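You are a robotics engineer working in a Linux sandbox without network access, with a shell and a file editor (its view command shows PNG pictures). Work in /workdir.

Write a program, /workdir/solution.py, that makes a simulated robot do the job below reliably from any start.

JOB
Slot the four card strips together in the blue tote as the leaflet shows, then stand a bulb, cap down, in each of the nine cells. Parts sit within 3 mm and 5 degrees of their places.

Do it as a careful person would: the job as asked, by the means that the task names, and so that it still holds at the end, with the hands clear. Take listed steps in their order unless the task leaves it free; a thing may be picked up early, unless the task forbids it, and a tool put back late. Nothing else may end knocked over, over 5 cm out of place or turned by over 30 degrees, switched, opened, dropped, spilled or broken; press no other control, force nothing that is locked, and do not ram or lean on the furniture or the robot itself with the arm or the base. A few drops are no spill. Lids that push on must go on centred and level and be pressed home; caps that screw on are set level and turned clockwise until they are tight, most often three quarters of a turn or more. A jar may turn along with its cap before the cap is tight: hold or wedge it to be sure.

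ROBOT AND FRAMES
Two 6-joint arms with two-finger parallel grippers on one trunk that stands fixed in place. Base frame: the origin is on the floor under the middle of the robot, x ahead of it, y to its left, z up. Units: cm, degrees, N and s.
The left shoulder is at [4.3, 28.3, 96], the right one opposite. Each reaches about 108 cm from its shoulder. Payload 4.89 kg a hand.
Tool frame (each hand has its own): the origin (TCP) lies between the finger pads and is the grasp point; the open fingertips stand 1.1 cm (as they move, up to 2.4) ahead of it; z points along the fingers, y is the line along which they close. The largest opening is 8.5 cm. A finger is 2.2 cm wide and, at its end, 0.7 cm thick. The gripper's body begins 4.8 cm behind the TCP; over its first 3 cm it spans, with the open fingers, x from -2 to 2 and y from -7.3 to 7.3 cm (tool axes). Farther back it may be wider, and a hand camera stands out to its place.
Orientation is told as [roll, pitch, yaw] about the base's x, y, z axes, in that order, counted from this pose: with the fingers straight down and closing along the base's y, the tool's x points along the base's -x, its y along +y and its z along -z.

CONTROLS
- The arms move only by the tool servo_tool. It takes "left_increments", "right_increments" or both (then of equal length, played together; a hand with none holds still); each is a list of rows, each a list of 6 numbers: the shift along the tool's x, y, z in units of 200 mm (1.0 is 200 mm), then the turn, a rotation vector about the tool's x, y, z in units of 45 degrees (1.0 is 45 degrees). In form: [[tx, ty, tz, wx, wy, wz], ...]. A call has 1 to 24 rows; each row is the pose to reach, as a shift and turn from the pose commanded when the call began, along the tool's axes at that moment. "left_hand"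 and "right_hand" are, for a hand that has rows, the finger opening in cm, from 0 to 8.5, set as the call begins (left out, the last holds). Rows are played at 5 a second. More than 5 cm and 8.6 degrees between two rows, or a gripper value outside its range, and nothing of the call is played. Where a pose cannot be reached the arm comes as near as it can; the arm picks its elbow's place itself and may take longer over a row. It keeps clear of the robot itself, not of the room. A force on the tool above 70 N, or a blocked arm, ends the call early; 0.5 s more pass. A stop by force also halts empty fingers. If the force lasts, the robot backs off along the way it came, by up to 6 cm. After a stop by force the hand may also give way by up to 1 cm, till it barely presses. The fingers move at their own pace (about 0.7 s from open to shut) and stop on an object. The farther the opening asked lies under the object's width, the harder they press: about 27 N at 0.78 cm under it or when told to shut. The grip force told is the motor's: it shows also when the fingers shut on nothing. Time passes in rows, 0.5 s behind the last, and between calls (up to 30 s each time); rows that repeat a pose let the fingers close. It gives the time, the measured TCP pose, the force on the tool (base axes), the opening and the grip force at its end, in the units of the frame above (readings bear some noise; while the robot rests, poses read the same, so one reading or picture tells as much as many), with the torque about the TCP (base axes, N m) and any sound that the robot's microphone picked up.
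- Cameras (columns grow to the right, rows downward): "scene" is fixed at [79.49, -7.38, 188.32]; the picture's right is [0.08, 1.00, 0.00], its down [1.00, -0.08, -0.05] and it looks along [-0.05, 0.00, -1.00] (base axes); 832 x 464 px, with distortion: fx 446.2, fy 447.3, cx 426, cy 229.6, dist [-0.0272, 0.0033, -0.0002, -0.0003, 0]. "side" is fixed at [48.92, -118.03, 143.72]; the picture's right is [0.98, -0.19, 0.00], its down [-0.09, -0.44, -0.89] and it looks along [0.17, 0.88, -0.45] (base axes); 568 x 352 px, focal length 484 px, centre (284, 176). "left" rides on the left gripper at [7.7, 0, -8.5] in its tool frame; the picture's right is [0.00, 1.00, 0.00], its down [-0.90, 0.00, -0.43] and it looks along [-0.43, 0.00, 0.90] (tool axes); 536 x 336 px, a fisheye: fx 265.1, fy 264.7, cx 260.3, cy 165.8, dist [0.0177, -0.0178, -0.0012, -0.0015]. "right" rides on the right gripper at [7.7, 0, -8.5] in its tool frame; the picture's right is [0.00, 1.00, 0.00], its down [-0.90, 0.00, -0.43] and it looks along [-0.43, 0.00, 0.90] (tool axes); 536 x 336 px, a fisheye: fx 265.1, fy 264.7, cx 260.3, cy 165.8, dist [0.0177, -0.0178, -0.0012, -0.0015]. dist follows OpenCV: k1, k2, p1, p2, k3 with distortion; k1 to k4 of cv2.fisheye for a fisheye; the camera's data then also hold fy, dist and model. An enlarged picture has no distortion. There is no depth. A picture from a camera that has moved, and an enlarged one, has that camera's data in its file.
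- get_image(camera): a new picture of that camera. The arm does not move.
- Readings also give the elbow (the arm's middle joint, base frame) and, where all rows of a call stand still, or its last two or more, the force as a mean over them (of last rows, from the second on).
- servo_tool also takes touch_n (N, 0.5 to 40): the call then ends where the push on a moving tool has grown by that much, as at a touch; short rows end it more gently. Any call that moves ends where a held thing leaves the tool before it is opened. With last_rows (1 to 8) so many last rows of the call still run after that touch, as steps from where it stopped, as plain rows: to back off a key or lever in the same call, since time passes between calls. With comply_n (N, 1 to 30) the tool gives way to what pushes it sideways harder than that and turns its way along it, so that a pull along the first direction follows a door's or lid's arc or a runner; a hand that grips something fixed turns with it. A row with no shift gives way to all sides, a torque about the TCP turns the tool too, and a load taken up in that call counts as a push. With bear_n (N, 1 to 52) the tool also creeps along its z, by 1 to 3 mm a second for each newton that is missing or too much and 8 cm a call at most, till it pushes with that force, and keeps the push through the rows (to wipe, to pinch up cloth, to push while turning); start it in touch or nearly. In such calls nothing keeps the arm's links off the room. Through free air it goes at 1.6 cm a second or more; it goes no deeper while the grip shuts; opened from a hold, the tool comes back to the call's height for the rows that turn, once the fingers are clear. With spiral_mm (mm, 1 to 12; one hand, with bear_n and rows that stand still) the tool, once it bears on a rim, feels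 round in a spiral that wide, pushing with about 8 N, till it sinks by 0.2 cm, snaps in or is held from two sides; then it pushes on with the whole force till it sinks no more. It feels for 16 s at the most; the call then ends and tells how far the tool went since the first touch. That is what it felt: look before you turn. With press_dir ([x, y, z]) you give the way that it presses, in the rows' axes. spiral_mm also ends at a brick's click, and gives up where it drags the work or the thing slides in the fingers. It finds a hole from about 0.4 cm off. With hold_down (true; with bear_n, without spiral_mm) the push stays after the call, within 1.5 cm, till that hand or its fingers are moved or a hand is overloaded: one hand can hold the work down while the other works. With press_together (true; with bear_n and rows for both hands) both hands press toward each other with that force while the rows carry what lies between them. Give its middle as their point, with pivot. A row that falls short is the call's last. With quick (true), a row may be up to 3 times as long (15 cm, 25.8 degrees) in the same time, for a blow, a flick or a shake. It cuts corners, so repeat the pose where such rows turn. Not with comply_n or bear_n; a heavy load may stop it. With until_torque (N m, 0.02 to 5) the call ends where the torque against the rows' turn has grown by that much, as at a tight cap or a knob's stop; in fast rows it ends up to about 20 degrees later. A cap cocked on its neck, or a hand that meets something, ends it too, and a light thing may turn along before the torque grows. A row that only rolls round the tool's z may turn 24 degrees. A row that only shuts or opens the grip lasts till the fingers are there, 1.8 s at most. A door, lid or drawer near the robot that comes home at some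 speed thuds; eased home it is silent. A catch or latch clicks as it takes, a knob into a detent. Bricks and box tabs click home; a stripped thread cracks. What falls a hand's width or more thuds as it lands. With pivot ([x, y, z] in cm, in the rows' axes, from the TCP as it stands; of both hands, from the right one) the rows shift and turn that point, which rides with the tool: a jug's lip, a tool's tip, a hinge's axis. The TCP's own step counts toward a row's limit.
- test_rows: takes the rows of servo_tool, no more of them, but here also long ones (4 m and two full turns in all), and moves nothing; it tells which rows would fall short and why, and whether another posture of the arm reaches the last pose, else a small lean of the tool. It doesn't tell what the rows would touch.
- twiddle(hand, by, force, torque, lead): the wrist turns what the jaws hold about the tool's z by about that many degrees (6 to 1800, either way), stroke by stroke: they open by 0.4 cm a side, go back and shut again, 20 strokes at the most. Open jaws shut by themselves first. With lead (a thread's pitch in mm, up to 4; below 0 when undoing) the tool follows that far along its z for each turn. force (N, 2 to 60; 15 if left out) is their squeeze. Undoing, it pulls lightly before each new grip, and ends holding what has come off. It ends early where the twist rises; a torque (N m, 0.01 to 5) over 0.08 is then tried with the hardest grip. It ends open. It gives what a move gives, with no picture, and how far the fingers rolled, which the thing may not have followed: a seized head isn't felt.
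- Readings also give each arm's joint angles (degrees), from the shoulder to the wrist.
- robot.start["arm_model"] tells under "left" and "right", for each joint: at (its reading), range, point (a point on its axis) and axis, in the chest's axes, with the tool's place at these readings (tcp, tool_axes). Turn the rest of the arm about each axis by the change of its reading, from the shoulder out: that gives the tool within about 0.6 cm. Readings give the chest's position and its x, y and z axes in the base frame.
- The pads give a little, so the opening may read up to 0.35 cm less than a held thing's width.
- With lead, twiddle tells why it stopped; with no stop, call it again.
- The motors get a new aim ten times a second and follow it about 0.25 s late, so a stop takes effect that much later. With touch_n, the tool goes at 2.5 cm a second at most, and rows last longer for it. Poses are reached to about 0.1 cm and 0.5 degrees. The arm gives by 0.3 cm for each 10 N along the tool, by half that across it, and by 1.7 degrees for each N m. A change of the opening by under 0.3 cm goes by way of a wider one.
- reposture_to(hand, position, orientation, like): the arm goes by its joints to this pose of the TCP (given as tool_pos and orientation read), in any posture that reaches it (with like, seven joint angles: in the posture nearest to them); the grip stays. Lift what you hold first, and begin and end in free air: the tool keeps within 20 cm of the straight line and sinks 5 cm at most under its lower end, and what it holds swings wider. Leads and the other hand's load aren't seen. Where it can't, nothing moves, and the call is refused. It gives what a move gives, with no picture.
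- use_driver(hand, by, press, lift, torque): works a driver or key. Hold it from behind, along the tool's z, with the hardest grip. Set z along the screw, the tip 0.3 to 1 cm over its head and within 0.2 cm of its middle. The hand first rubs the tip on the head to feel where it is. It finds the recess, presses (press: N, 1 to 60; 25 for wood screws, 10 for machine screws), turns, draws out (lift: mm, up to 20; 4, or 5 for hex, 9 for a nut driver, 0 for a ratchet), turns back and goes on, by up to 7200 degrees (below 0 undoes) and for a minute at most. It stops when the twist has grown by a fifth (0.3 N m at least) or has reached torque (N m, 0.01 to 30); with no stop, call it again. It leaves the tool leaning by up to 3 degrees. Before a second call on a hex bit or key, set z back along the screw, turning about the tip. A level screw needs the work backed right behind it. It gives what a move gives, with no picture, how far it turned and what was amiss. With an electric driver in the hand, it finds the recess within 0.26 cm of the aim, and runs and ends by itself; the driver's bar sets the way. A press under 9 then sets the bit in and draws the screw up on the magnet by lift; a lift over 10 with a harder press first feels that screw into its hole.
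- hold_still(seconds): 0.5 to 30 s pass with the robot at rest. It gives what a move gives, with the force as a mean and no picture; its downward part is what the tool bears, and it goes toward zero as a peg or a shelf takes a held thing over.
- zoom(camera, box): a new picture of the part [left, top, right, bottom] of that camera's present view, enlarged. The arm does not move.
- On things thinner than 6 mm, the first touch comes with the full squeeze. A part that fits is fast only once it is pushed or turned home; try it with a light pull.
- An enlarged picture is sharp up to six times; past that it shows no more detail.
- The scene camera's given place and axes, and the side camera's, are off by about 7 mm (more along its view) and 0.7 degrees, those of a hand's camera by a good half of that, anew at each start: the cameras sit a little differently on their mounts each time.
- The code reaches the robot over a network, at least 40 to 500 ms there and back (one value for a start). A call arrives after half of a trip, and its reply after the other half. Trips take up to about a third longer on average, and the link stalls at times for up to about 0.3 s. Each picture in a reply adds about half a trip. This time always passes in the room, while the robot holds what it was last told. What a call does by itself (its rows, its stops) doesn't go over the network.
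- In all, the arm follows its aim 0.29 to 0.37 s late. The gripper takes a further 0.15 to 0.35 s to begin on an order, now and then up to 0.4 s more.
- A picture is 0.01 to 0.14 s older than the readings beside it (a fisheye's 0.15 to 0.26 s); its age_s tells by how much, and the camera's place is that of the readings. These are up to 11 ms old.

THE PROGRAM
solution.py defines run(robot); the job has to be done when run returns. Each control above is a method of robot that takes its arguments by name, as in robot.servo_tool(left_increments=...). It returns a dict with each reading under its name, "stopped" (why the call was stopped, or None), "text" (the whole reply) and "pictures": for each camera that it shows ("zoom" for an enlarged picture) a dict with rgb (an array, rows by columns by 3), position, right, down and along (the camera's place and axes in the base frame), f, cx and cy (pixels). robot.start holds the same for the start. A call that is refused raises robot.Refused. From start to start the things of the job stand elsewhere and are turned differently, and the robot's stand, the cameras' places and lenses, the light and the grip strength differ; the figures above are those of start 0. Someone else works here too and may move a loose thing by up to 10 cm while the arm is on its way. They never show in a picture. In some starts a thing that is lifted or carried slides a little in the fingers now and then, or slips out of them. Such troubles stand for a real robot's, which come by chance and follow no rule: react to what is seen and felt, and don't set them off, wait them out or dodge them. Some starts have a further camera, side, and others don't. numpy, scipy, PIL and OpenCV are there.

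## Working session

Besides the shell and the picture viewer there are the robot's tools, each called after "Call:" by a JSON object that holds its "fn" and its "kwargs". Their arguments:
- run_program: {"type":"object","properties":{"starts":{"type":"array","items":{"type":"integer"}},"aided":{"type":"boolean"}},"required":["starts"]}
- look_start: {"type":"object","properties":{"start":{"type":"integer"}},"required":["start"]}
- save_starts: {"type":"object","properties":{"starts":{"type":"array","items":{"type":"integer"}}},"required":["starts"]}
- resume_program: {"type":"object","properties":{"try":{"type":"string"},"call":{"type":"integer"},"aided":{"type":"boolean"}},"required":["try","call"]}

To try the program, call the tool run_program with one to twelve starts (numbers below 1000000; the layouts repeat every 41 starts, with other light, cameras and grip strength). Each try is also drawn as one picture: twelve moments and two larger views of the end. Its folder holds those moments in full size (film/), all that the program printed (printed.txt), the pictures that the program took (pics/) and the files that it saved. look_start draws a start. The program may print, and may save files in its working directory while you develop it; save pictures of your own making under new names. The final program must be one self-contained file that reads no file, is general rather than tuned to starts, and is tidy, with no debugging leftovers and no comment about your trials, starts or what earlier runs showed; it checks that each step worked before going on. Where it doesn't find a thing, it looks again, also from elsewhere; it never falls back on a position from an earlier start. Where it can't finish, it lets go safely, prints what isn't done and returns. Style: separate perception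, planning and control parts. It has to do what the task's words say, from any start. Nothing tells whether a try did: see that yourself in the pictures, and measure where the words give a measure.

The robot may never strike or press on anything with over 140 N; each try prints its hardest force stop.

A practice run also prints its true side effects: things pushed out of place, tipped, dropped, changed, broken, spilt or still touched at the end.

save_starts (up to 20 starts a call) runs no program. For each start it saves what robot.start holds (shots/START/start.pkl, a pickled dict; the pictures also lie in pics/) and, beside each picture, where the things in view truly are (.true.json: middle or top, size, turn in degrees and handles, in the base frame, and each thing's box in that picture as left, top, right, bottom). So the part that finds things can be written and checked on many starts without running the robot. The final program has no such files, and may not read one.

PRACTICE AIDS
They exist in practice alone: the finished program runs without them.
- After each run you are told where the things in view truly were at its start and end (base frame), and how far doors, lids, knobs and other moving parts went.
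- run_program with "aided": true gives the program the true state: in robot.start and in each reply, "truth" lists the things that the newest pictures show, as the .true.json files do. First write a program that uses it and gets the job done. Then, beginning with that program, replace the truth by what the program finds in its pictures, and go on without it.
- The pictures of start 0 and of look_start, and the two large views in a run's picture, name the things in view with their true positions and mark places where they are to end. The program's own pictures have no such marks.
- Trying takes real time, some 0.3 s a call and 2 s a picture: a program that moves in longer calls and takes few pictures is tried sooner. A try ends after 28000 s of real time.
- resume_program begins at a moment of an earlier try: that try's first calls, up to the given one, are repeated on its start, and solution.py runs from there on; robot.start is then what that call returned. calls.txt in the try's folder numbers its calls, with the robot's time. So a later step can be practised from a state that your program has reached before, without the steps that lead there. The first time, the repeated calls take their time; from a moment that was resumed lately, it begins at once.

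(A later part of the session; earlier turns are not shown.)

```bash
cd /workdir; cat src/f_plans.py
```

```text
# ======================================================================================
# Planning: the world, and how to take things and put them
# ======================================================================================

class World:
    """What is known of the things on the table."""

    def __init__(self):
        self.tote = self.carrier = self.holder = self.leaflet = None
        self.strips, self.bulbs = [], []
        self.grooves, self.cells = set(), set()
        self.table = self.spots = np.zeros((0, 3))
        self.surveyed = False

    def leaflet_solids(self):
        return self.leaflet.solids() if self.leaflet else Solids()

    def all_strips(self):
        return self.strips + [Strip(key[0], self.tote.groove(key)) for key in sorted(self.grooves)]

    def all_bulbs(self):
        return self.bulbs + [Bulb(self.tote.seat(cell)) for cell in sorted(self.cells)]

    def contents(self, without=None, bulbs=True):
        """The solids of the strips and bulbs, loose or home."""
        things = self.all_strips() + (self.all_bulbs() if bulbs else [])
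        return sum((thing.solids() for thing in things if thing is not without), Solids())

    def things(self, without=None, bulbs=True):
        stands = filter(None, (self.tote, self.carrier, self.holder, self.leaflet))
        return sum((thing.solids() for thing in stands), self.contents(without, bulbs))

    def solids(self, without=None, bulbs=True):
        """The table and all that is on it."""
        return self.things(without, bulbs) + Solids([box([42, -150, 60], [200, 150, TABLE])])

    def less(self, strip):
        """The world as it will be once a strip is taken away."""
        other = copy.copy(self)
        other.strips = [one for one in self.strips if one is not strip]
        return other

    def lookalikes(self, colour, bulbs=True):
        """The solids of the known things that may look like a strip of this colour."""
        things = [strip for strip in self.all_strips() if strip.colour == colour] + [self.holder, self.leaflet]
        return sum((thing.solids() for thing in things + (self.all_bulbs() if bulbs else []) if thing), Solids())

    def from_edge(self, points):
        """How far within the table's edges points lie, up to 9 cm."""
        return 9 - spatial.cKDTree(self.spots[:, :2]).query(points[..., :2])[0]

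    def missing_strips(self):
        """How many strips of each colour are neither home nor found."""
        return (collections.Counter(key[0] for key in Tote.GROOVES if key not in self.grooves)
                - collections.Counter(strip.colour for strip in self.strips))

    def move_tote(self, found):
        """Take over a new pose of the tote, whose two ends look alike."""
        if self.tote and found.pose[:3, 0] @ self.tote.pose[:3, 0] < 0:
            found.pose = found.pose @ turn(Z, 180)
        self.tote = found

    def remove(self, thing):
        (self.strips if isinstance(thing, Strip) else self.bulbs).remove(thing)

    def add_bulb(self, bulb):
        """Note a bulb as filling a cell, or as loose."""
        for cell in Tote.CELLS:
            if gap(bulb.pose, self.tote.seat(cell)) < 0.45 and bulb.lean() < 4.5:
                self.cells.add(cell)
                return
        self.bulbs.append(bulb)

    def sort_bulbs(self, bulbs):
        self.bulbs, self.cells = [], set()
        for bulb in bulbs:
            self.add_bulb(bulb)

    def left_to_do(self):
        counts = ((len(Tote.GROOVES) - len(self.grooves), 'strips to slot in'),
                  (len(Tote.CELLS) - len(self.cells), 'cells to fill'))
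        return ' and '.join(f'{count} {what}' for count, what in counts if count)

    def obstacles(self, without=None):
        """Until all things are found, a layer as high as any of them covers the table."""
        layer = [] if self.surveyed else [box([42, -150, TABLE], [200, 150, TABLE + 9.5])]
        return self.solids(without) + Solids(layer)

    def open_grooves(self):
        """The grooves whose turn it is: the white strips go in before the brown ones."""
        left = [key for key in Tote.GROOVES if key not in self.grooves]
        return [key for key in left if key[0] == left[0][0]]

    def vacant(self, tray, clearance, without):
        """The cells of a tray that no loose bulb is in or over."""
        loose = sum((bulb.solids() for bulb in self.bulbs if bulb is not without), Solids())
        return [cell for cell in tray.CELLS
                if loose.distance(place(tray.seat(cell)) + np.outer([-4, 0, 4], Z)).min() > clearance]

    def open_cells(self, without):
        """The empty cells, the farthest first, so that a leaning hand passes over empty ones."""
        return sorted((cell for cell in self.vacant(self.tote, 2.5, without) if cell not in self.cells),
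                      key=lambda cell: -np.linalg.norm(place(self.tote.seat(cell)) - shoulder('right')))

    def free_sockets(self, hand, without):
        """The carrier's empty sockets, the nearest first."""
        return sorted(self.vacant(self.carrier, 3.5, without) if self.carrier else [],
                      key=lambda cell: np.linalg.norm(place(self.carrier.seat(cell)) - shoulder(hand)))

    def free_spots(self, hand, near, without=None):
        """Clear places on the table within easy reach, the nearest first."""
        reach = np.linalg.norm((self.spots - shoulder(hand))[:, :2], axis=1)
        clear = np.min([self.things(without).distance(self.spots + Z * z) for z in (1, 6)], axis=0)
        cost = np.linalg.norm(self.spots - near, axis=1) / 10 - 1.5 * clear + np.abs(reach - 70) / 8
        good = np.flatnonzero((clear > 7) & (reach > 50) & (reach < 86))
        return self.spots[good][best_apart(shift(self.spots[good]), -cost[good], 5, 9.0)]


Pinch = collections.namedtuple('Pinch', 'opening span slack')  # slack: how much sooner the tips may meet a support
Take = collections.namedtuple('Take', 'hand thing grasp pinch')
Put = collections.namedtuple('Put', 'tray key poses')
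Nudge = collections.namedtuple('Nudge', 'hand tool way bears')

FACES, EDGES = Pinch(3.0, Strip.THICK, 0.0), Pinch(7.4, Strip.HEIGHT, 0.9)
GLOBE, TIGHT_GLOBE = Pinch(6.5, 2 * Bulb.RADIUS, 0.0), Pinch(5.7, 2 * Bulb.RADIUS, 0.0)
STRIP_RELEASE, BULB_RELEASE = 1.8, 5.25
BACK_OFF = 8.0


def held(thing, tool):
    """A thing in the frame of the tool that holds it, where the pads have centred and squared it."""
    pose = inverse(tool) @ thing.pose
    if isinstance(thing, Bulb):
        x = unit(np.cross(Y, pose[:3, 2]))
        return thing.at(frame(np.c_[x, np.cross(pose[:3, 2], x), pose[:3, 2]], place(pose)))
    across = pose[:3, np.argmax(np.abs(pose[1, :3]))]
    across = across * np.sign(across[1])
    pose = shift(Z) @ turn(unit(np.cross(across, Y)), angle(across, Y)) @ shift(-Z) @ pose
    return thing.at(frame(pose[:3, :3], place(pose) * [1, 0, 1]))


def freeing_lift(thing, solids):
    """How far a thing has to be lifted to be clear of what it stood in."""
    lifts, balls = np.arange(3.0, 8.5), thing.balls()
    gaps = (solids.distance(apply(shift(np.outer(lifts, Z)) @ thing.pose, balls[:, :3])) - balls[:, 3]).min(1)
    return lifts[np.argmax(gaps > 0.4)]


def take_room(hand, tools, pinch, solids, lift):
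    """The least room for open fingers that come up to each pose along their axis, shut, and then lift."""
    steps = np.stack([backed(tools, distance) for distance in (pinch.slack, 1.5, 3.5, BACK_OFF)])
    gaps = room(hand, steps, hand_balls(pinch.opening), solids)
    gaps[-1] -= 1.0
    shutting = np.vstack([finger_balls(opening) for opening in (pinch.span, (pinch.span + pinch.opening) / 2)])
    gaps[0] = np.minimum(gaps[0], room(hand, steps[0], shutting, solids) + 0.2)
    return np.where(reachable(hand, tools) & reachable(hand, lifted(tools, lift), 0.2), gaps.min(0), -9.0)


def put_room(hand, tools, opening, solids, rise):
    """The least room for fingers that come straight down to each pose, open, and draw back."""
    steps = np.stack([tools, lifted(tools, 1.2), lifted(tools, 3), lifted(tools, rise), backed(tools, 1.2), backed(tools, 4)])
    return room(hand, steps, hand_balls(opening), solids).min(0)


def plan_set_down(hand, load, start, world):
    """Poses of the tool in which its load just meets a clear place of the table, the best first."""
    balls, turns = rider_balls(0, load)[-len(load.balls()):], tool_turns((0, 20, 40))
    drop = (apply(turns, balls[:, :3])[..., 2] - balls[:, 3]).min(1)
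    poses = np.array([shift(spot - np.outer(drop, Z)) @ turns for spot in world.free_spots(hand, place(start))]).reshape(-1, 4, 4)
    poses = poses[reachable(hand, poses) & (room(hand, lifted(poses, 1.5), rider_balls(WIDE_OPEN, load), world.solids()) > 1)]
    return poses[np.argsort(place(poses)[:, 2] + angle(poses[:, :3, 2], -Z) / 20 + 0.3 * effort(hand, start, poses))]


# ---- strips

def face_grasps(leans, offsets=(0.0,), depth=3.35, rolls=(0,)):
    """Tool poses in a strip's frame that pinch its faces, with the fingertips so deep below its top edge."""
    return np.array([shift([offset, 0, (Strip.HEIGHT - depth) / 2]) @ turn(X, roll) @ turn(Y, lean) @ turn(Z, yaw)
                     for offset, roll, lean, yaw in itertools.product(offsets, rolls, leans, (0, 180))]
                    ) @ backed(DOWN, fingertip(0) - depth / 2)


def edge_grasps(leans, offsets):
    """Tool poses in a strip's frame that reach just past one of its faces and span its width."""
    return np.array([shift(offset * X) @ turn(X, side) @ turn(Y, lean) @ turn(Z, yaw)
                     for offset, side, lean, yaw in itertools.product(offsets, (90, -90), leans, (0, 180))]
                    ) @ backed(DOWN, fingertip(EDGES.opening) - 0.6)


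def slides_freely(strip, way, solids):
    """Whether a strip can be shifted this way without running into anything."""
    shares = np.linspace(0, 1, int(np.linalg.norm(way) / 0.2) + 2)
    gaps = solids.distance(apply(shift(np.outer(shares, way)) @ strip.pose, strip.grid(0.4, inset=0.7)), 0.5)
    return np.sum(np.any(gaps[1:] < -0.05, axis=0) & (gaps[0] > 0.25)) < 3


def insertion(strip, groove, end):
    """The poses by which a strip enters its grooves, from hovering to home.

    It has hardly any play along its length. So one corner goes in first, well short of its wall,
    and is then laid against the wall, which leaves all the play to the other corner."""
    corner = np.array([end * strip.half[0], 0, -strip.half[2]])
    rim = Tote.HEIGHT - Tote.FLOOR
    steps = [(-0.25, rim + 4.0, 5), (-0.25, rim - 1.2, 5), (0.13, rim - 1.2, 5), (0.22, rim - 1.2, 0),
             (0.04, rim - 1.5, 0), (0.04, 0, 0)]
    return np.array([groove @ shift(corner + [end * out, 0, up]) @ turn(Y, end * pitch) @ shift(-corner)
                     for out, up, pitch in steps])


def plan_strip_put(hand, load, start, world):
    """The best way into an open groove for a held strip, and its cost; or None."""
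    puts = [Put(world.tote, key, insertion(load, world.tote.groove(key) @ turn(Z, flip), end))
            for key in world.open_grooves() if key[0] == load.colour for flip in (0, 180) for end in (-1, 1)]
    if not puts:
        return None
    tools = np.array([put.poses for put in puts]) @ inverse(load.pose)
    gaps = room(hand, np.concatenate([tools, backed(tools[:, -1:], 4)], axis=1), hand_balls(STRIP_RELEASE), world.solids())
    reach = np.array([np.linalg.norm(place(put.poses[-1]) - shoulder(hand)) for put in puts])
    costs = (0.1 * effort(hand, start, tools[:, 0]) - 0.1 * reach + angle(-tools[:, -1, :3, 2], Z) / 25
             + np.maximum(2 - joints(hand, tools)[1].min(1), 0))
    costs[gaps.min(1) < 0.25] = np.inf
    return (puts[np.argmin(costs)], costs.min()) if np.isfinite(costs.min()) else None


def plan_strip_take(strips, starts, world):
    """The best way to take one of the strips such that the same hand can put it in; or None."""
    free, options = [strip for strip in strips if slides_freely(strip, 7 * Z, world.solids(strip))], []
    for leans, offsets in (((0, 10, -10), (0,)), ((20, -20, 30, -30, 40, -40), (0,)), ((0, 15, -15, 30, -30), (-1.5, 1.5, -7, 7))):
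        grasps = np.concatenate([face_grasps(leans, offsets, depth) for depth in (4.0, 3.35)])
        for strip, hand in itertools.product(free, HANDS):
            tools = strip.pose @ grasps
            gaps = take_room(hand, tools, FACES, world.solids(strip), 6.0)
            for k in np.flatnonzero(gaps > 0.25):
                put = plan_strip_put(hand, strip.at(inverse(grasps[k])), tools[k], world.less(strip))
                if put:
                    cost = put[1] + 0.1 * effort(hand, starts[hand], tools[k]) + 0.02 * gap(strip.pose, world.tote.pose)
                    cost += np.maximum(2 - joints(hand, tools[k])[1], 0) - 0.03 * SIDE[hand] * place(strip.pose)[1]
                    options.append((cost + place(grasps[k])[2], Take(hand, strip, grasps[k], FACES)))
        if options:
            return min(options, key=lambda option: option[0])[1]
    return None


def plan_hand_over(giver, load, span, starts, world):
    """The pose in which a hand holds a strip out, and a grasp by which the other can put it in; or None."""
    taker, solids = opposite(giver), world.solids()
    grasps = face_grasps((0, 15, -15, 30, -30), (0, 1.5, -1.5, 7, -7))
    fingers, own = hand_balls(FACES.opening), Solids(balls=hand_balls(min(span + 2, WIDE_OPEN)))
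    apart = (own.distance(apply(load.pose @ grasps, fingers[:, :3])) - fingers[:, 3]).min(1)
    puts = [plan_strip_put(taker, load.at(inverse(grasp)), starts[taker], world) if clear > 1.2 else None
            for grasp, clear in zip(grasps, apart)]
    usable = [k for k, put in enumerate(puts) if put]
    if not usable:
        return None
    grasps, grasp_costs = grasps[usable], np.array([puts[k][1] for k in usable]) - 0.5 * np.minimum(apart[usable], 4)
    spots = table_grid(8.0, TABLE + 19, (56, -16), (89, 25))
    offers = (shift(spots)[:, None] @ tool_turns((15, 30, 45, 60, 75), 24)).reshape(-1, 4, 4)
    offers = offers[reachable(giver, offers, 2) & reachable(giver, backed(offers, BACK_OFF))]
    tools = (offers @ load.pose)[:, None] @ grasps
    beneath = place(offers @ load.pose) * [1, 1, 0] + (TABLE + 5) * Z
    offer_costs = ((angle(offers[:, :3, 2], -Z) / 40) ** 2 + 0.1 * effort(giver, starts[giver], offers)
                   - 0.15 * world.things().distance(beneath, 13.0) - 0.6 * np.minimum(world.from_edge(beneath), 7.5))
    costs = offer_costs[:, None] + grasp_costs + (angle(tools[..., :3, 2], -Z) / 40) ** 2
    costs[~reachable(taker, tools, 2)] = np.inf
    for k, j in zip(*np.unravel_index(np.argsort(costs, axis=None)[:3000:5], costs.shape)):
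        riders = rider_balls(span, load)
        if np.isfinite(costs[k, j]) and room(giver, offers[k], riders, solids) > 3:
            others = Solids(balls=body_balls(giver, np.stack([offers[k], backed(offers[k], 6)]), hand_balls(span)))
            if take_room(taker, tools[k, j], FACES, solids + others, 0.0) > 1.2:
                return offers[k], grasps[j]
    return None


def rescues(strip, world, least_room):
    """All the ways to get hold of a strip that lies or leans anyhow, the firmest and roomiest first."""
    if not slides_freely(strip, 7 * Z, world.solids(strip)):
        return []
    leans, offsets = (0, 20, -20, 40, -40), (0, 1.5, -1.5, 7, -7, 9.5, -9.5)
    kinds = [(FACES, turn(X, over) @ face_grasps(leans, offsets, depth, (roll,)), over / 120 + abs(roll) / 25 + 3 / depth)
             for over in (0, 180) for depth in (3.35, 2.0, 1.1) for roll in (0, 25, -25)]
    kinds += [(EDGES, edge_grasps((lean,), (6.5, -6.5, 8.5, -8.5, 10, -10, 0)), 2.5 + abs(lean) / 12) for lean in (0, 15, -15, 30, -30)]
    options = []
    for (pinch, grasps, cost), hand in itertools.product(kinds, HANDS):
        grasps = grasps[(strip.pose @ grasps)[:, 2, 2] < -0.2]
        tools = strip.pose @ grasps
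        gaps = take_room(hand, tools, pinch, world.solids(strip), 6.0)
        costs = cost - np.minimum(gaps, 1.0) + (angle(tools[:, :3, 2], -Z) / 50) ** 2 + np.abs(place(grasps)[:, 0]) / 12
        options += [(costs[k], Take(hand, strip, grasps[k], pinch)) for k in np.flatnonzero(gaps > least_room)]
    return [take for _, take in sorted(options, key=lambda option: option[0])]


def plan_strip_rescue(strip, starts, world):
    """The best way to take a stray strip such that it can be put in, at once or by the other hand; or None."""
    rest = world.less(strip)
    for take in rescues(strip, world, 0.25)[:12]:
        tool = strip.pose @ take.grasp
        load = held(strip, tool)
        if plan_strip_put(take.hand, load, tool, rest) or plan_hand_over(take.hand, load, take.pinch.span, {**starts, take.hand: tool}, rest):
            return take
    return None


def nudge_points(strip, way):
    """Where fingertips come down to shift a strip this way, and whether they bear on what is there:
    behind its rear edge, or else on its face if it lies flat."""
    points = apply(strip.pose, strip.grid(0.4))
    offsets = points - place(strip.pose)
    rear = points[np.argmin(offsets @ way + 0.3 * np.abs(offsets @ np.cross(Z, way)) + 99 * (np.abs(offsets @ np.cross(Z, way)) > 1))]
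    behind = rear - 1.7 * way
    spots = [(behind - depth * Z, False) for depth in (1.2, 0.6) if behind[2] - depth > TABLE + 0.4]
    spots += [(behind * [1, 1, 0] + TABLE * Z, True)] if behind[2] < TABLE + 1.2 else []
    return spots + ([(place(strip.pose), True)] if abs(strip.pose[2, 1]) > 0.96 else [])


def plan_stroke(strip, way, distance, world):
    """How the shut fingertips shift a strip this far in a direction; or None."""
    solids, turns = world.solids(strip), tool_turns((0, 15, 30)) @ backed(np.eye(4), fingertip(0))
    options = []
    for (spot, bears), hand in itertools.product(nudge_points(strip, way), HANDS):
        on_face = np.array_equal(spot, place(strip.pose))
        stroke = (distance + (0 if on_face else 0.8)) * way
        tools = lifted(shift(spot) @ turns, 0.7 * bears)
        coming = np.stack([lifted(tools, rise) for rise in (0, 2, 4, BACK_OFF)])
        going = shift(np.outer(np.linspace(0, 1, 10), stroke))[:, None] @ tools
        gaps = np.minimum(room(hand, coming, hand_balls(0), solids if on_face else world.solids()).min(0),
                          room(hand, going, hand_balls(0), solids).min(0))
        costs = (4 * on_face + angle(tools[:, :3, 2], -Z) / 12 - 2 * np.minimum(gaps, 1)
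                 - 2 * np.abs(tools[:, :3, 0] @ way))
        options += [(costs[k], Nudge(hand, tools[k], stroke, bears)) for k in np.flatnonzero(gaps > 0.25)]
    return min(options, key=lambda option: option[0])[1] if options else None


def plan_nudge(strip, world, earlier):
    """How to shift a strip to where it can be taken, or else to where it has more room; or None.

    What was tried earlier at this place is left out."""
    rest = world.less(strip)
    tried = [way for middle, way in earlier if np.linalg.norm(middle - place(strip.pose)) < 1.0]
    ways = [way for way in apply(turn(Z, heading(strip.pose)), circle(8))
            if all(angle(way, other) > 20 for other in tried)]

    def moved(way, distance):
        return strip.at(shift(distance * way) @ strip.pose)

    def clearance(one):
        return rest.things().distance(apply(one.pose, one.grid(2.0)), 6.0).mean()

    moves = [(way, distance) for distance in (3.0, 5.0, 7.5, 11.0, 15.0) for way in ways
             if world.from_edge(place(strip.pose) + distance * way) > 5
             and slides_freely(strip, distance * way, rest.solids())]
    moves.sort(key=lambda move: move[1] + 3 * abs(np.sin(np.radians(2 * angle(move[0], strip.pose[:3, 0])))))
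    freeing = (move for move in moves if rescues(moved(*move), rest, 0.3))
    roomier = sorted((move for move in moves if clearance(moved(*move)) > clearance(strip) + 0.2),
                     key=lambda move: -clearance(moved(*move)))
    return next(filter(None, (plan_stroke(strip, *move, world) for move in itertools.chain(freeing, roomier))), None)


# ---- bulbs

BULB_LEANS = {'cell': (0, 10, 20, 30, 38), 'stand': (0, 15, 30, 40, 48, 54, 59, 64, 70), 'lay': (80, 65, 95, 50, 110, 125)}


def globe_grasp(lean, behind):
    """The tool's pose in a bulb's frame; it leans about the line along which the fingers close."""
    return backed(turn(Y, lean) @ DOWN, behind)


def bulb_targets(kind, hand, near, world, without):
    """For each place of this kind: its tray, its cell, and the poses that a bulb may have there."""
    if kind == 'cell':
        yaws = np.add.outer([0, 90, 180, 270], [33, 38, 43, 47, 52, 57]).ravel()
        return [(world.tote, cell, world.tote.seat(cell) @ turn(Z, yaws)) for cell in world.open_cells(without)]
    spots, yaws = world.free_spots(hand, near, without), turn(Z, np.arange(0, 360, 15))
    if kind == 'stand':
        return ([(world.carrier, cell, world.carrier.seat(cell) @ yaws) for cell in world.free_sockets(hand, without)]
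                + [(None, None, shift(spot + Z * Bulb.FOOT) @ yaws) for spot in spots])
    targets = []
    for spot in spots:
        outward = np.degrees(np.arctan2(*(spot - shoulder(hand))[1::-1])) - 12 * SIDE[hand]
        lying = turn(Z, outward + np.array([-20, 0, 20]))[:, None] @ turn(Y, -78) @ turn(Z, np.array([0, 180]))
        targets.append((None, None, shift(spot + Z * Bulb.RADIUS) @ lying.reshape(-1, 4, 4)))
    return targets


def plan_bulb_put(kind, hand, load, start, world, without=None, first=False):
    """The best way to put a held bulb in a cell, or to stand or lay it elsewhere; or None."""
    solids, in_cell = world.solids(without), kind == 'cell'
    for tray, cell, poses in bulb_targets(kind, hand, place(start), world, without)[:1 if first else None]:
        tools, rise = poses @ inverse(load.pose), 9.0 if in_cell else 5.5
        gaps = put_room(hand, tools, BULB_RELEASE if in_cell else GLOBE.opening, solids, rise)
        costs = 0.1 * effort(hand, start, tools) - 6 * np.minimum(gaps, 0.3 if in_cell else 1.5)
        costs += np.maximum(1.5 - joints(hand, lifted(tools, rise))[1], 0)
        costs[gaps < (0.0 if in_cell else 0.8)] = np.inf
        if np.isfinite(costs.min()):
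            best = poses[np.argmin(costs)]
            return Put(tray, cell, np.stack([lifted(best, rise), best]))
    return None


def plan_bulb_take(bulb, kind, starts, world, least_room, first=False):
    """The best way to take a bulb such that the same hand can put it in a place of this kind; or None."""
    solids, yaws = world.solids(bulb), turn(Z, np.arange(0, 360, 10))
    holds = [(GLOBE, 1.25), (TIGHT_GLOBE, 1.25)] if least_room > 0 else [(TIGHT_GLOBE, 1.25), (TIGHT_GLOBE, 1.7)]
    hands = sorted(HANDS, key=lambda hand: np.linalg.norm(place(bulb.pose) - shoulder(hand)) + 12 * SIDE[hand])
    for size, hand in itertools.product(BULB_LEANS[kind], hands):
        options = []
        for lean, (pinch, behind) in itertools.product({size, -size}, holds):
            grasps = yaws @ globe_grasp(lean, behind)
            tools = bulb.pose @ grasps
            gaps = take_room(hand, tools, pinch, solids, 3.0)
            costs = 0.1 * effort(hand, starts[hand], tools) - np.minimum(gaps, 1.5) + 2 * np.abs(tools[:, 2, 1]) - pinch.opening
            costs[gaps < least_room] = np.inf
            if np.isfinite(costs.min()):
                options.append((costs.min(), Take(hand, bulb, grasps[np.argmin(costs)], pinch)))
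        for _, take in sorted(options, key=lambda option: option[0]):
            tool = bulb.pose @ take.grasp
            if plan_bulb_put(kind, hand, held(bulb, tool), tool, world, bulb, first):
                return take
    return None


def plan_next_bulb(starts, world):
    """How to take the next bulb, straight to a cell where that can be done.

    Those that lean in the tote come first, then lying ones and far ones."""
    bulbs = sorted(world.bulbs, key=lambda bulb: -bulb.lean() - np.linalg.norm(place(bulb.pose) - shoulder('right')))
    ways = (('cell', True), ('cell', False), ('stand', False), ('lay', False))
    for inside in (True, False):
        group = [bulb for bulb in bulbs if world.tote.covers(place(bulb.pose)) == inside]
        for least_room, (kind, first), bulb in itertools.product((0.6, 0.2, -0.1), ways, group):
            take = plan_bulb_take(bulb, kind, starts, world, least_room, first)
            if take:
                return take
    return None
```

```bash
cd /workdir; cat src/e_reach.py src/g_control.py
```

```text
# ======================================================================================
# Planning: where the arms reach, and the room that they need
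# ======================================================================================

SIDE = {'left': 1, 'right': -1}
UPPER_ARM, FOREARM, ARM_OFFSET, WRIST_OFFSET, TOOL_LENGTH = 42.5, 39.2, 13.4, 10.0, 24.2
JOINT_LIMITS = np.array([[-150, -80, 8, -30, 20, -170], [55, 100, 158, 240, 160, 170]])
DOWN = np.diag([-1.0, 1.0, -1.0, 1.0])
CAMERA = frame(np.c_[Y, unit([-0.9, 0, -0.43]), unit([-0.43, 0, 0.9])], [7.7, 0, -8.5])
WIDE_OPEN = 8.5


def opposite(hand):
    return HANDS[1 - HANDS.index(hand)]


def shoulder(hand):
    return np.array([6.0, 42.0 * SIDE[hand], 96.0])


def bearings(radians):
    """The level direction at each bearing, and the one to the left of it."""
    out = np.stack([np.cos(radians), np.sin(radians), 0 * radians], -1)
    return out, np.cross(Z, out)


def joints(hand, poses):
    """The six joint angles for poses of the tool, and how much farther the arm could stretch."""
    side, x, z = SIDE[hand], poses[..., :3, 0], poses[..., :3, 2]
    wrist = place(poses) - TOOL_LENGTH * z - shoulder(hand)
    aside = np.arcsin(np.clip(ARM_OFFSET / np.hypot(wrist[..., 0], wrist[..., 1]), -1, 1))
    bearing = np.arctan2(wrist[..., 1], wrist[..., 0]) + side * aside
    out, left = bearings(bearing)
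    link = unit(np.cross(z, left))
    end = wrist - WRIST_OFFSET * link
    ahead, above = np.sum(end * out, -1), end[..., 2]
    length = np.hypot(ahead, above)
    elbow = np.arccos(np.clip((length ** 2 - UPPER_ARM ** 2 - FOREARM ** 2) / (2 * UPPER_ARM * FOREARM), -1, 1))
    lift = np.arctan2(ahead, above) - np.arctan2(FOREARM * np.sin(elbow), UPPER_ARM + FOREARM * np.cos(elbow))
    nod = lift + elbow - np.arctan2(-link[..., 2], np.sum(link * out, -1))
    swing = np.pi / 2 + side * np.arcsin(np.clip(np.sum(z * left, -1), -1, 1))
    roll = side * np.arctan2(np.sum(np.cross(z, link) * x, -1), -np.sum(link * x, -1))
    angles = np.degrees(np.stack([-side * bearing, lift, elbow, nod, swing, roll], -1))
    return angles, UPPER_ARM + FOREARM - length


def linkage(hand, angles):
    """The tool's pose at these joint angles, and balls that cover the arm."""
    side = SIDE[hand]
    base, lift, bend, nod, swing, roll = np.moveaxis(np.radians(angles)[..., None], -2, 0)
    out, left = bearings(-side * base[..., 0])
    inward = -side * left
    elbow = shoulder(hand) + UPPER_ARM * (np.sin(lift) * out + np.cos(lift) * Z)
    end = elbow + FOREARM * (np.sin(lift + bend) * out + np.cos(lift + bend) * Z)
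    link = np.cos(lift + bend - nod) * out - np.sin(lift + bend - nod) * Z
    corner = end + ARM_OFFSET * inward
    wrist = corner + WRIST_OFFSET * link
    z = np.sin(swing) * np.cross(left, link) + np.cos(swing) * inward
    x = np.sin(side * roll) * np.cross(z, link) - np.cos(roll) * link
    limbs = [(shoulder(hand) + 14 * inward, elbow + 14 * inward, 6.5, 5), (elbow, elbow + 7 * inward, 7.0, 2),
             (elbow, end, 4.8, 8), (end - 2 * inward, corner, 4.6, 4), (corner - 2 * link, wrist, 4.6, 3),
             (wrist - 2 * z, wrist + 4 * z, 4.6, 2)]
    balls = [np.concatenate([a + share * (b - a), 0 * roll + radius], -1)
             for a, b, radius, count in limbs for share in np.linspace(0, 1, count)]
    return frame(np.stack([x, np.cross(z, x), z], -1), wrist + TOOL_LENGTH * z), np.stack(balls, -2)


def reachable(hand, poses, spare=0.4):
    angles, slack = joints(hand, poses)
    return (slack > spare) & np.all((angles > JOINT_LIMITS[0]) & (angles < JOINT_LIMITS[1]), axis=-1)


def fingertip(opening):
    """How far the fingertips stand ahead of the TCP."""
    return np.sqrt(5.7 ** 2 - (opening / 2 - 0.52) ** 2) - 3.25


def finger_balls(opening):
    """Balls in the tool's frame that cover the two fingers."""
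    tip, pad = fingertip(opening), opening / 2
    finger = [(x, pad + 0.35, tip - 0.35, 0.35) for x in (-0.75, 0, 0.75)]
    for x in (-1, 1):
        finger += [(0.45 * x, pad + 0.65, tip - back, 0.65) for back in (1.3, 2.2, 3.1)]
        finger += [(0.75 * x, pad + 0.95, tip - back, 0.35) for back in (1.0, 1.7)]
    return np.vstack([finger, np.multiply(finger, [1, -1, 1, 1])])


def hand_balls(opening):
    """Balls in the tool's frame that cover the gripper and its camera."""
    tip, pad = fingertip(opening), opening / 2
    links = [(0, 5.3, tip - 9, 1.9), (0, 2, -7, 2.3)]
    for x in (-1, 1):
        links += [(x, pad + 1.2, tip - 4.4, 0.95), (x, pad + 2.7, tip - 4.9, 0.95), (0.8 * x, pad / 2 + 4.2, tip - 6.8, 1.3)]
    body = [(0, 0, -11, 4.0), (0, 0, -15, 4.0), (0, 0, -19, 4.2), (-4.4, 0, -10.2, 2.6),
            (8.2, 0, -9.8, 2.4), (5.2, 0, -12, 2.2)]
    return np.vstack([finger_balls(opening), links, np.multiply(links, [1, -1, 1, 1]), body])


def rider_balls(opening, load=None):
    """Balls in the tool's frame that cover the hand and its load."""
    cargo = [Solids(balls=load.balls()).moved(load.pose).balls] if load else []
    return np.vstack([hand_balls(opening)] + cargo)


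def body_balls(hand, poses, riders):
    """The balls of the arm, and of what rides with the tool, for a pose or a stack of poses."""
    centres = apply(poses, riders[:, :3])
    radii = np.broadcast_to(riders[:, 3:], centres.shape[:-1] + (1,))
    return np.concatenate([linkage(hand, joints(hand, poses)[0])[1], np.concatenate([centres, radii], -1)], -2)


def room(hand, poses, riders, solids):
    """The least gap between the solids and an arm with its riders; -9 where it does not reach."""
    gaps = np.full(poses.shape[:-2], -9.0)
    good = reachable(hand, poses)
    if good.any():
        balls = body_balls(hand, poses[good], riders)
        gaps[good] = (solids.distance(balls[..., :3], balls[..., 3] + 4.0) - balls[..., 3]).min(-1)
    return gaps


def effort(hand, start, poses):
    """Roughly how many seconds it takes to get from one pose to each of the others."""
    change = np.abs(joints(hand, poses)[0] - joints(hand, start)[0])
    return np.maximum(change.max(-1) / 40, gap(start, poses) / 20)


def straight(a, b):
    step = untwist(inverse(a) @ b)
    return between(a, b, int(max(np.linalg.norm(step[:3]) / 0.8, np.linalg.norm(step[3:]) / 1.6)) + 1)


def swept(hand, a, b, direct):
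    """The way from a to b with the joints turning evenly, or with the TCP kept on a direct line."""
    first, last = joints(hand, a)[0], joints(hand, b)[0]
    steps = int(max(np.abs(last - first).sum() / 2, gap(a, b) / 0.8)) + 1
    shares = np.arange(1, steps + 1)[:, None] / steps
    path = linkage(hand, first + shares * (last - first))[0]
    return frame(path[:, :3, :3], place(a) + shares * (place(b) - place(a))) if direct else path


def backed(poses, distance):
    return poses @ shift(-distance * Z)


def drawn_back(hand, pose, distance):
    """The pose drawn back along the fingers by a distance, or as far as the arm reaches."""
    poses = backed(pose, np.linspace(0, distance, 17)[:, None])
    return poses[np.argmin([*reachable(hand, poses[1:]), False])]


def lifted(poses, distance):
    return shift(distance * Z) @ poses


def raised(hand, pose, height):
    """The pose lifted to a height, and drawn toward the shoulder as far as the reach demands."""
    if place(pose)[2] >= height:
        return pose
    inward = unit((shoulder(hand) - place(pose)) * [1, 1, 0])
    poses = shift(np.outer(np.arange(0, 12, 0.5), inward) + (height - place(pose)[2]) * Z) @ pose
    return poses[np.argmax(reachable(hand, poses, 0.8))]


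def plan_arch(hand, start, goal, riders, solids, margin=2.2):
    """The lowest clear way between two poses, or None. A long way passes above a standing bulb's height."""
    ends = np.stack([start, goal])
    balls = body_balls(hand, ends, riders)
    end_room = (solids.distance(balls[..., :3], balls[..., 3] + 4.0) - balls[..., 3]).min(-1)
    lowest = min(place(start)[2], place(goal)[2])
    for height in [lowest] + [h for h in (86, 88, 90, 91.5, 93, 95, 98, 102, 107, 114, 122) if h > lowest + 0.5]:
        a, b = raised(hand, start, height), raised(hand, goal, height)
        bottom = (apply(np.stack([a, b]), riders[:, :3])[..., 2] - riders[:, 3]).min()
        if bottom < TABLE + 10.3 and np.linalg.norm(place(a - b)[:2]) > 6:
            continue
        for direct in (True, False):
            path = np.concatenate([straight(start, a), swept(hand, a, b, direct), straight(b, goal)])
            away = np.stack([gap(path, end) + angle(path[:, :3, 0], end[:3, 0]) / 6 for end in ends], -1)
            needed = np.minimum(margin, (end_room - 0.15 + 0.2 * np.maximum(away - 4, 0)).min(-1))
            jumps = np.abs(np.diff(joints(hand, path)[0], axis=0)).max()
            checked = (np.arange(len(path)) % 2 == 0) & (away[:, 0] > 1)
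            if jumps < 30 and np.all(room(hand, path[checked], riders, solids) >= needed[checked]):
                return path
    return None


def plan_route(hand, start, goal, riders, solids):
    """A clear way between two poses, if need be a tighter one or one with a detour; or None."""
    for margin in (2.2, 1.0, 0.2):
        path = plan_arch(hand, start, goal, riders, solids, margin)
        if path is not None:
            return path
    vias = np.array([via for end in (start, goal) for via in (backed(end, 10), *shift(12 * circle(6)) @ end)])
    for via in vias[room(hand, vias, riders, solids) > 2.2]:
        first = plan_arch(hand, start, via, riders, solids, 1.0)
        second = None if first is None else plan_arch(hand, via, goal, riders, solids, 1.0)
        if second is not None:
            return np.concatenate([first, second])
    return None


def tool_turns(leans, yaws=12):
    """Poses of a tool that points down or leans to some side, at each turn about its own axis."""
    axes = circle(12)
    tilts = np.concatenate([turn(axes, np.full(12, lean))[:12 if lean else 1] for lean in leans])
    return (tilts[:, None] @ turn(Z, np.arange(yaws) * 360 / yaws) @ DOWN).reshape(-1, 4, 4)


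def viewpoints(target, distances, leans=(0, 15, 30, 45)):
    """Poses of the tool whose camera has the target a little above the middle of its picture."""
    sights = apply(CAMERA, np.outer(distances, unit([0, -0.12, 1])))
    return (shift(target) @ tool_turns(leans)[:, None] @ shift(-sights)).reshape(-1, 4, 4)


def parked(hand):
    """A pose beside the table that leaves the table in sight and within the other arm's reach."""
    return standing(36, 60 * SIDE[hand], 0, 104) @ DOWN


# ======================================================================================
# Control: the arms and the cameras
# ======================================================================================

class Setback(Exception):
    """A step went otherwise than planned."""


class Arm:
    """One arm: its latest readings, and what it holds.

    Moves count from `aim`: the measured pose, or the one last told while the tool presses on something."""
    ROW_UNITS = np.array([20.0, 20.0, 20.0, 45.0, 45.0, 45.0])

    def __init__(self, robot, hand):
        self.robot, self.hand, self.partner = robot, hand, None
        self.load, self.pinch = None, None
        self.heard_fall = False
        self.read(robot.start)
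        self.aim = self.pose
        self.opening = min(self.width, WIDE_OPEN)

    def read(self, reply):
        rotation = Rotation.from_euler('xyz', reply[self.hand + '_orientation'], degrees=True).as_matrix()
        self.pose = frame(rotation, reply[self.hand + '_tool_pos']) @ DOWN
        self.width = reply[self.hand + '_gripper_width']
        self.force = np.array(reply[self.hand + '_contact_force'])
        self.heard_fall |= 'thud' in reply.get('text', '')

    def carried(self):
        """The load in the base frame."""
        return self.load.at(self.pose @ self.load.pose)

    def holds(self):
        """Whether the fingers are as far apart as the thing that they pinch is wide."""
        return -min(0.55 * self.pinch.span, 0.55) < self.width - self.pinch.span < min(0.5 * self.pinch.span, 0.35)

    def riders(self, with_load=True):
        return rider_balls(np.clip(max(self.opening, self.width), 0, WIDE_OPEN), self.load if with_load else None)

    def solids(self, with_load=True):
        return Solids(balls=body_balls(self.hand, self.pose, self.riders(with_load)))

    def play(self, poses, **options):
        """One call of the servo. Returns why it stopped early, or None."""
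        rows = untwist(inverse(self.aim) @ poses) / self.ROW_UNITS
        try:
            reply = self.robot.servo_tool(**{self.hand + '_increments': rows.tolist()}, **options)
        except self.robot.Refused as refusal:
            raise Setback(f'a move was refused: {refusal}') from refusal
        self.read(reply)
        self.partner.read(reply)
        off_course = gap(self.pose, poses[-1]) > 1.5 + 0.01 * gap(self.aim, poses[-1])
        pressing = np.linalg.norm(self.force) > 3 and not (reply['stopped'] or off_course or 'bear_n' in options)
        self.aim = poses[-1] if pressing else self.pose
        for arm in (self, self.partner):
            if arm.load and (not arm.holds() or 'left the tool' in (reply['stopped'] or '')):
                arm.load = None
                raise Setback(f'the {arm.hand} hand lost what it held')
        return reply['stopped'] or ('it fell short' if off_course else None)

    def follow(self, path, step=4.0, rest=0, touch=None):
        """Follow a dense path in rows of the given length. Returns whether it ended at a touch."""
        steps = untwist(inverse(np.concatenate([[self.aim], path[:-1]])) @ path)
        done = np.cumsum(np.maximum(np.linalg.norm(steps[:, :3], axis=1) / step,
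                                    np.linalg.norm(steps[:, 3:], axis=1) / min(7.8, 5 * step)) + 1e-6)
        count = int(np.ceil(done[-1]))
        marks = np.arange(1, count + 1) * done[-1] / count
        index = np.searchsorted(done, marks - 1e-9)
        behind = (done[index] - marks) / np.diff(done, prepend=0)[index]
        rows = path[index] @ twist(untwist(inverse(twist(steps[index]))) * behind[:, None])
        chunks = np.array_split(rows, -(-count // 20))
        chunks[-1] = np.concatenate([chunks[-1], np.repeat(rows[-1:], rest, axis=0)])
        for chunk in chunks:
            stopped = self.play(chunk, **({'touch_n': touch} if touch else {}))
            if stopped and touch and 'force' in stopped:
                return True
            if stopped:
                raise Setback(f'the {self.hand} arm stopped: {stopped}')
        return False

    def move(self, *goals, step=2.0, rest=0, touch=None):
        """Go through the poses in straight lines."""
        path = np.concatenate([straight(a, b) for a, b in zip((self.aim,) + goals, goals)])
        return self.follow(path, step, rest, touch)

    def draw_back(self, distance, step=2.0):
        self.move(drawn_back(self.hand, self.aim, distance), step=step, rest=2)

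    def grip(self, opening):
        if abs(opening - self.opening) > 0.1:
            self.opening = opening
            self.play(self.aim[None], **{self.hand + '_hand': float(opening)})

    def seize(self, thing, pinch):
        """Shut the fingers on a thing, and take it as the load if they hold."""
        self.pinch = pinch
        self.grip(max(pinch.span - 1.0, 0.0))
        if not self.holds():
            self.grip(pinch.opening)
            raise Setback('the fingers did not get hold')
        self.load = held(thing, self.pose)

    def release(self, opening):
        self.load = None
        self.grip(opening)


class Rig:
    """Both arms and all cameras, moving among the things of a world."""

    def __init__(self, robot, world):
        self.robot, self.world = robot, world
        self.arms = {hand: Arm(robot, hand) for hand in HANDS}
        self.mounts = {camera: np.zeros(6) for camera in HANDS + ('scene',)}
        self.chance = np.random.default_rng(0)
        for hand, arm in self.arms.items():
            arm.partner = self.arms[opposite(hand)]

    def aims(self):
        return {hand: arm.aim for hand, arm in self.arms.items()}

    def heard_fall(self):
        return any(arm.heard_fall for arm in self.arms.values())

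    def loads(self):
        return sum((arm.carried().solids() for arm in self.arms.values() if arm.load), Solids())

    def view(self, picture, camera):
        view = View(picture, self.mounts[camera])
        view.blockers = sum((arm.solids(with_load=False) for arm in self.arms.values()), Solids())
        return view

    def look(self, camera):
        return self.view(self.robot.get_image(camera=camera)['pictures'][camera], camera)

    def obstacles(self, arm):
        other = arm.partner.solids()
        other.balls[:, 3] += 1.0
        return self.world.obstacles() + other

    def park(self, arm):
        """Take an empty hand off the table, if there is a clear way."""
        if arm.load is None and gap(arm.aim, parked(arm.hand)) > 2:
            route = plan_route(arm.hand, arm.aim, parked(arm.hand), arm.riders(), self.obstacles(arm))
            if route is not None:
                arm.follow(route, 4.8)

    def make_way(self, arm, poses):
        """Park the other arm if this one would come near it."""
        if room(arm.hand, poses, arm.riders(), arm.partner.solids()).min() < 3.0:
            self.park(arm.partner)

    def travel(self, arm, goal):
        """Go to a pose by the lowest clear way."""
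        lowest = plan_arch(arm.hand, arm.aim, goal, arm.riders(), self.world.obstacles())
        self.make_way(arm, goal[None] if lowest is None else lowest)
        route = plan_route(arm.hand, arm.aim, goal, arm.riders(), self.obstacles(arm))
        if route is None:
            raise Setback(f'no clear way for the {arm.hand} arm')
        arm.follow(route, 3.0 if arm.load else 4.5, rest=3)

    def look_from(self, arm, poses, merits, keep_out=Solids()):
        """Take a picture from the pose with the most merit that the arm gets to readily."""
        if room(arm.hand, arm.aim, hand_balls(WIDE_OPEN), self.obstacles(arm)) > 1.0:
            arm.grip(WIDE_OPEN)
        merits = merits - 0.1 * effort(arm.hand, arm.aim, poses)
        merits[room(arm.hand, poses, arm.riders(), self.obstacles(arm) + keep_out) < 2.5] = -np.inf
        for k in np.argsort(-merits)[:min(np.isfinite(merits).sum(), 12)]:
            if is_near(poses[k], arm.aim, 0.5, 1):
                return self.look(arm.hand)
            route = plan_arch(arm.hand, arm.aim, poses[k], arm.riders(), self.obstacles(arm))
            if route is not None:
                arm.follow(route, 4.5, rest=3)
                return self.look(arm.hand)
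        return None

    def look_around(self, arm, target, distance, count, steep=50):
        """Pictures of a place from several sides, with the camera turned differently in each."""
        self.park(arm.partner)
        poses = viewpoints(target, [distance])
        eyes = poses @ CAMERA
        sights = unit(place(eyes) - target)
        base = 0.3 * self.chance.random(len(poses)) - np.maximum(angle(sights, Z) - (90 - steep), 0) / 10
        views = []
        for _ in range(count):
            news = [np.minimum(angle(eyes[:, :3, 0], view.pose[:3, 0]) / 80, 1)
                    + np.minimum(angle(sights, place(view.pose) - target) / 45, 1) for view in views]
            view = self.look_from(arm, poses, base + np.min(news, axis=0) if views else base)
            views += [view] if view else []
        return views

    def look_along(self, line, worker, target, coming, anew=False):
        """A picture of a hand's work from the other hand, as nearly along a line as can be; or None.

        The other hand keeps out of the way of the poses that are coming. To look anew, it changes its place."""
        arm = worker.partner
        poses = np.concatenate([[arm.aim], viewpoints(target, [22, 28, 35])])
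        eyes = poses @ CAMERA
        sights = target - place(eyes)
        aside = 90 - np.abs(90 - angle(sights, line))
        merits = (-np.maximum(aside, 35) / 15 - np.linalg.norm(sights, axis=1) / 12
                  - np.maximum(angle(sights, eyes[:, :3, 2]) - 22, 0) / 4
                  - 4 * (worker.solids(with_load=False) + self.world.solids()).hide(place(eyes), target, 1.0))
        merits[0] += 0.6
        merits -= 3 * anew * (angle(sights, sights[0]) < 30)
        keep_out = Solids(balls=body_balls(worker.hand, coming, worker.riders()).reshape(-1, 4) + [0, 0, 0, 1.0])
        view = self.look_from(arm, poses, merits, keep_out)
        if view is None:
            self.park(arm)
            view = self.look_from(arm, poses, merits, keep_out)
        return view

    def watch(self, worker, target, coming, anew=False):
        """Pictures of a hand's work: its own, and one from the side of its pads."""
        side = self.look_along(worker.aim[:3, 1], worker, target, coming, anew)
        return [self.look(worker.hand), side or self.look('scene')]
```

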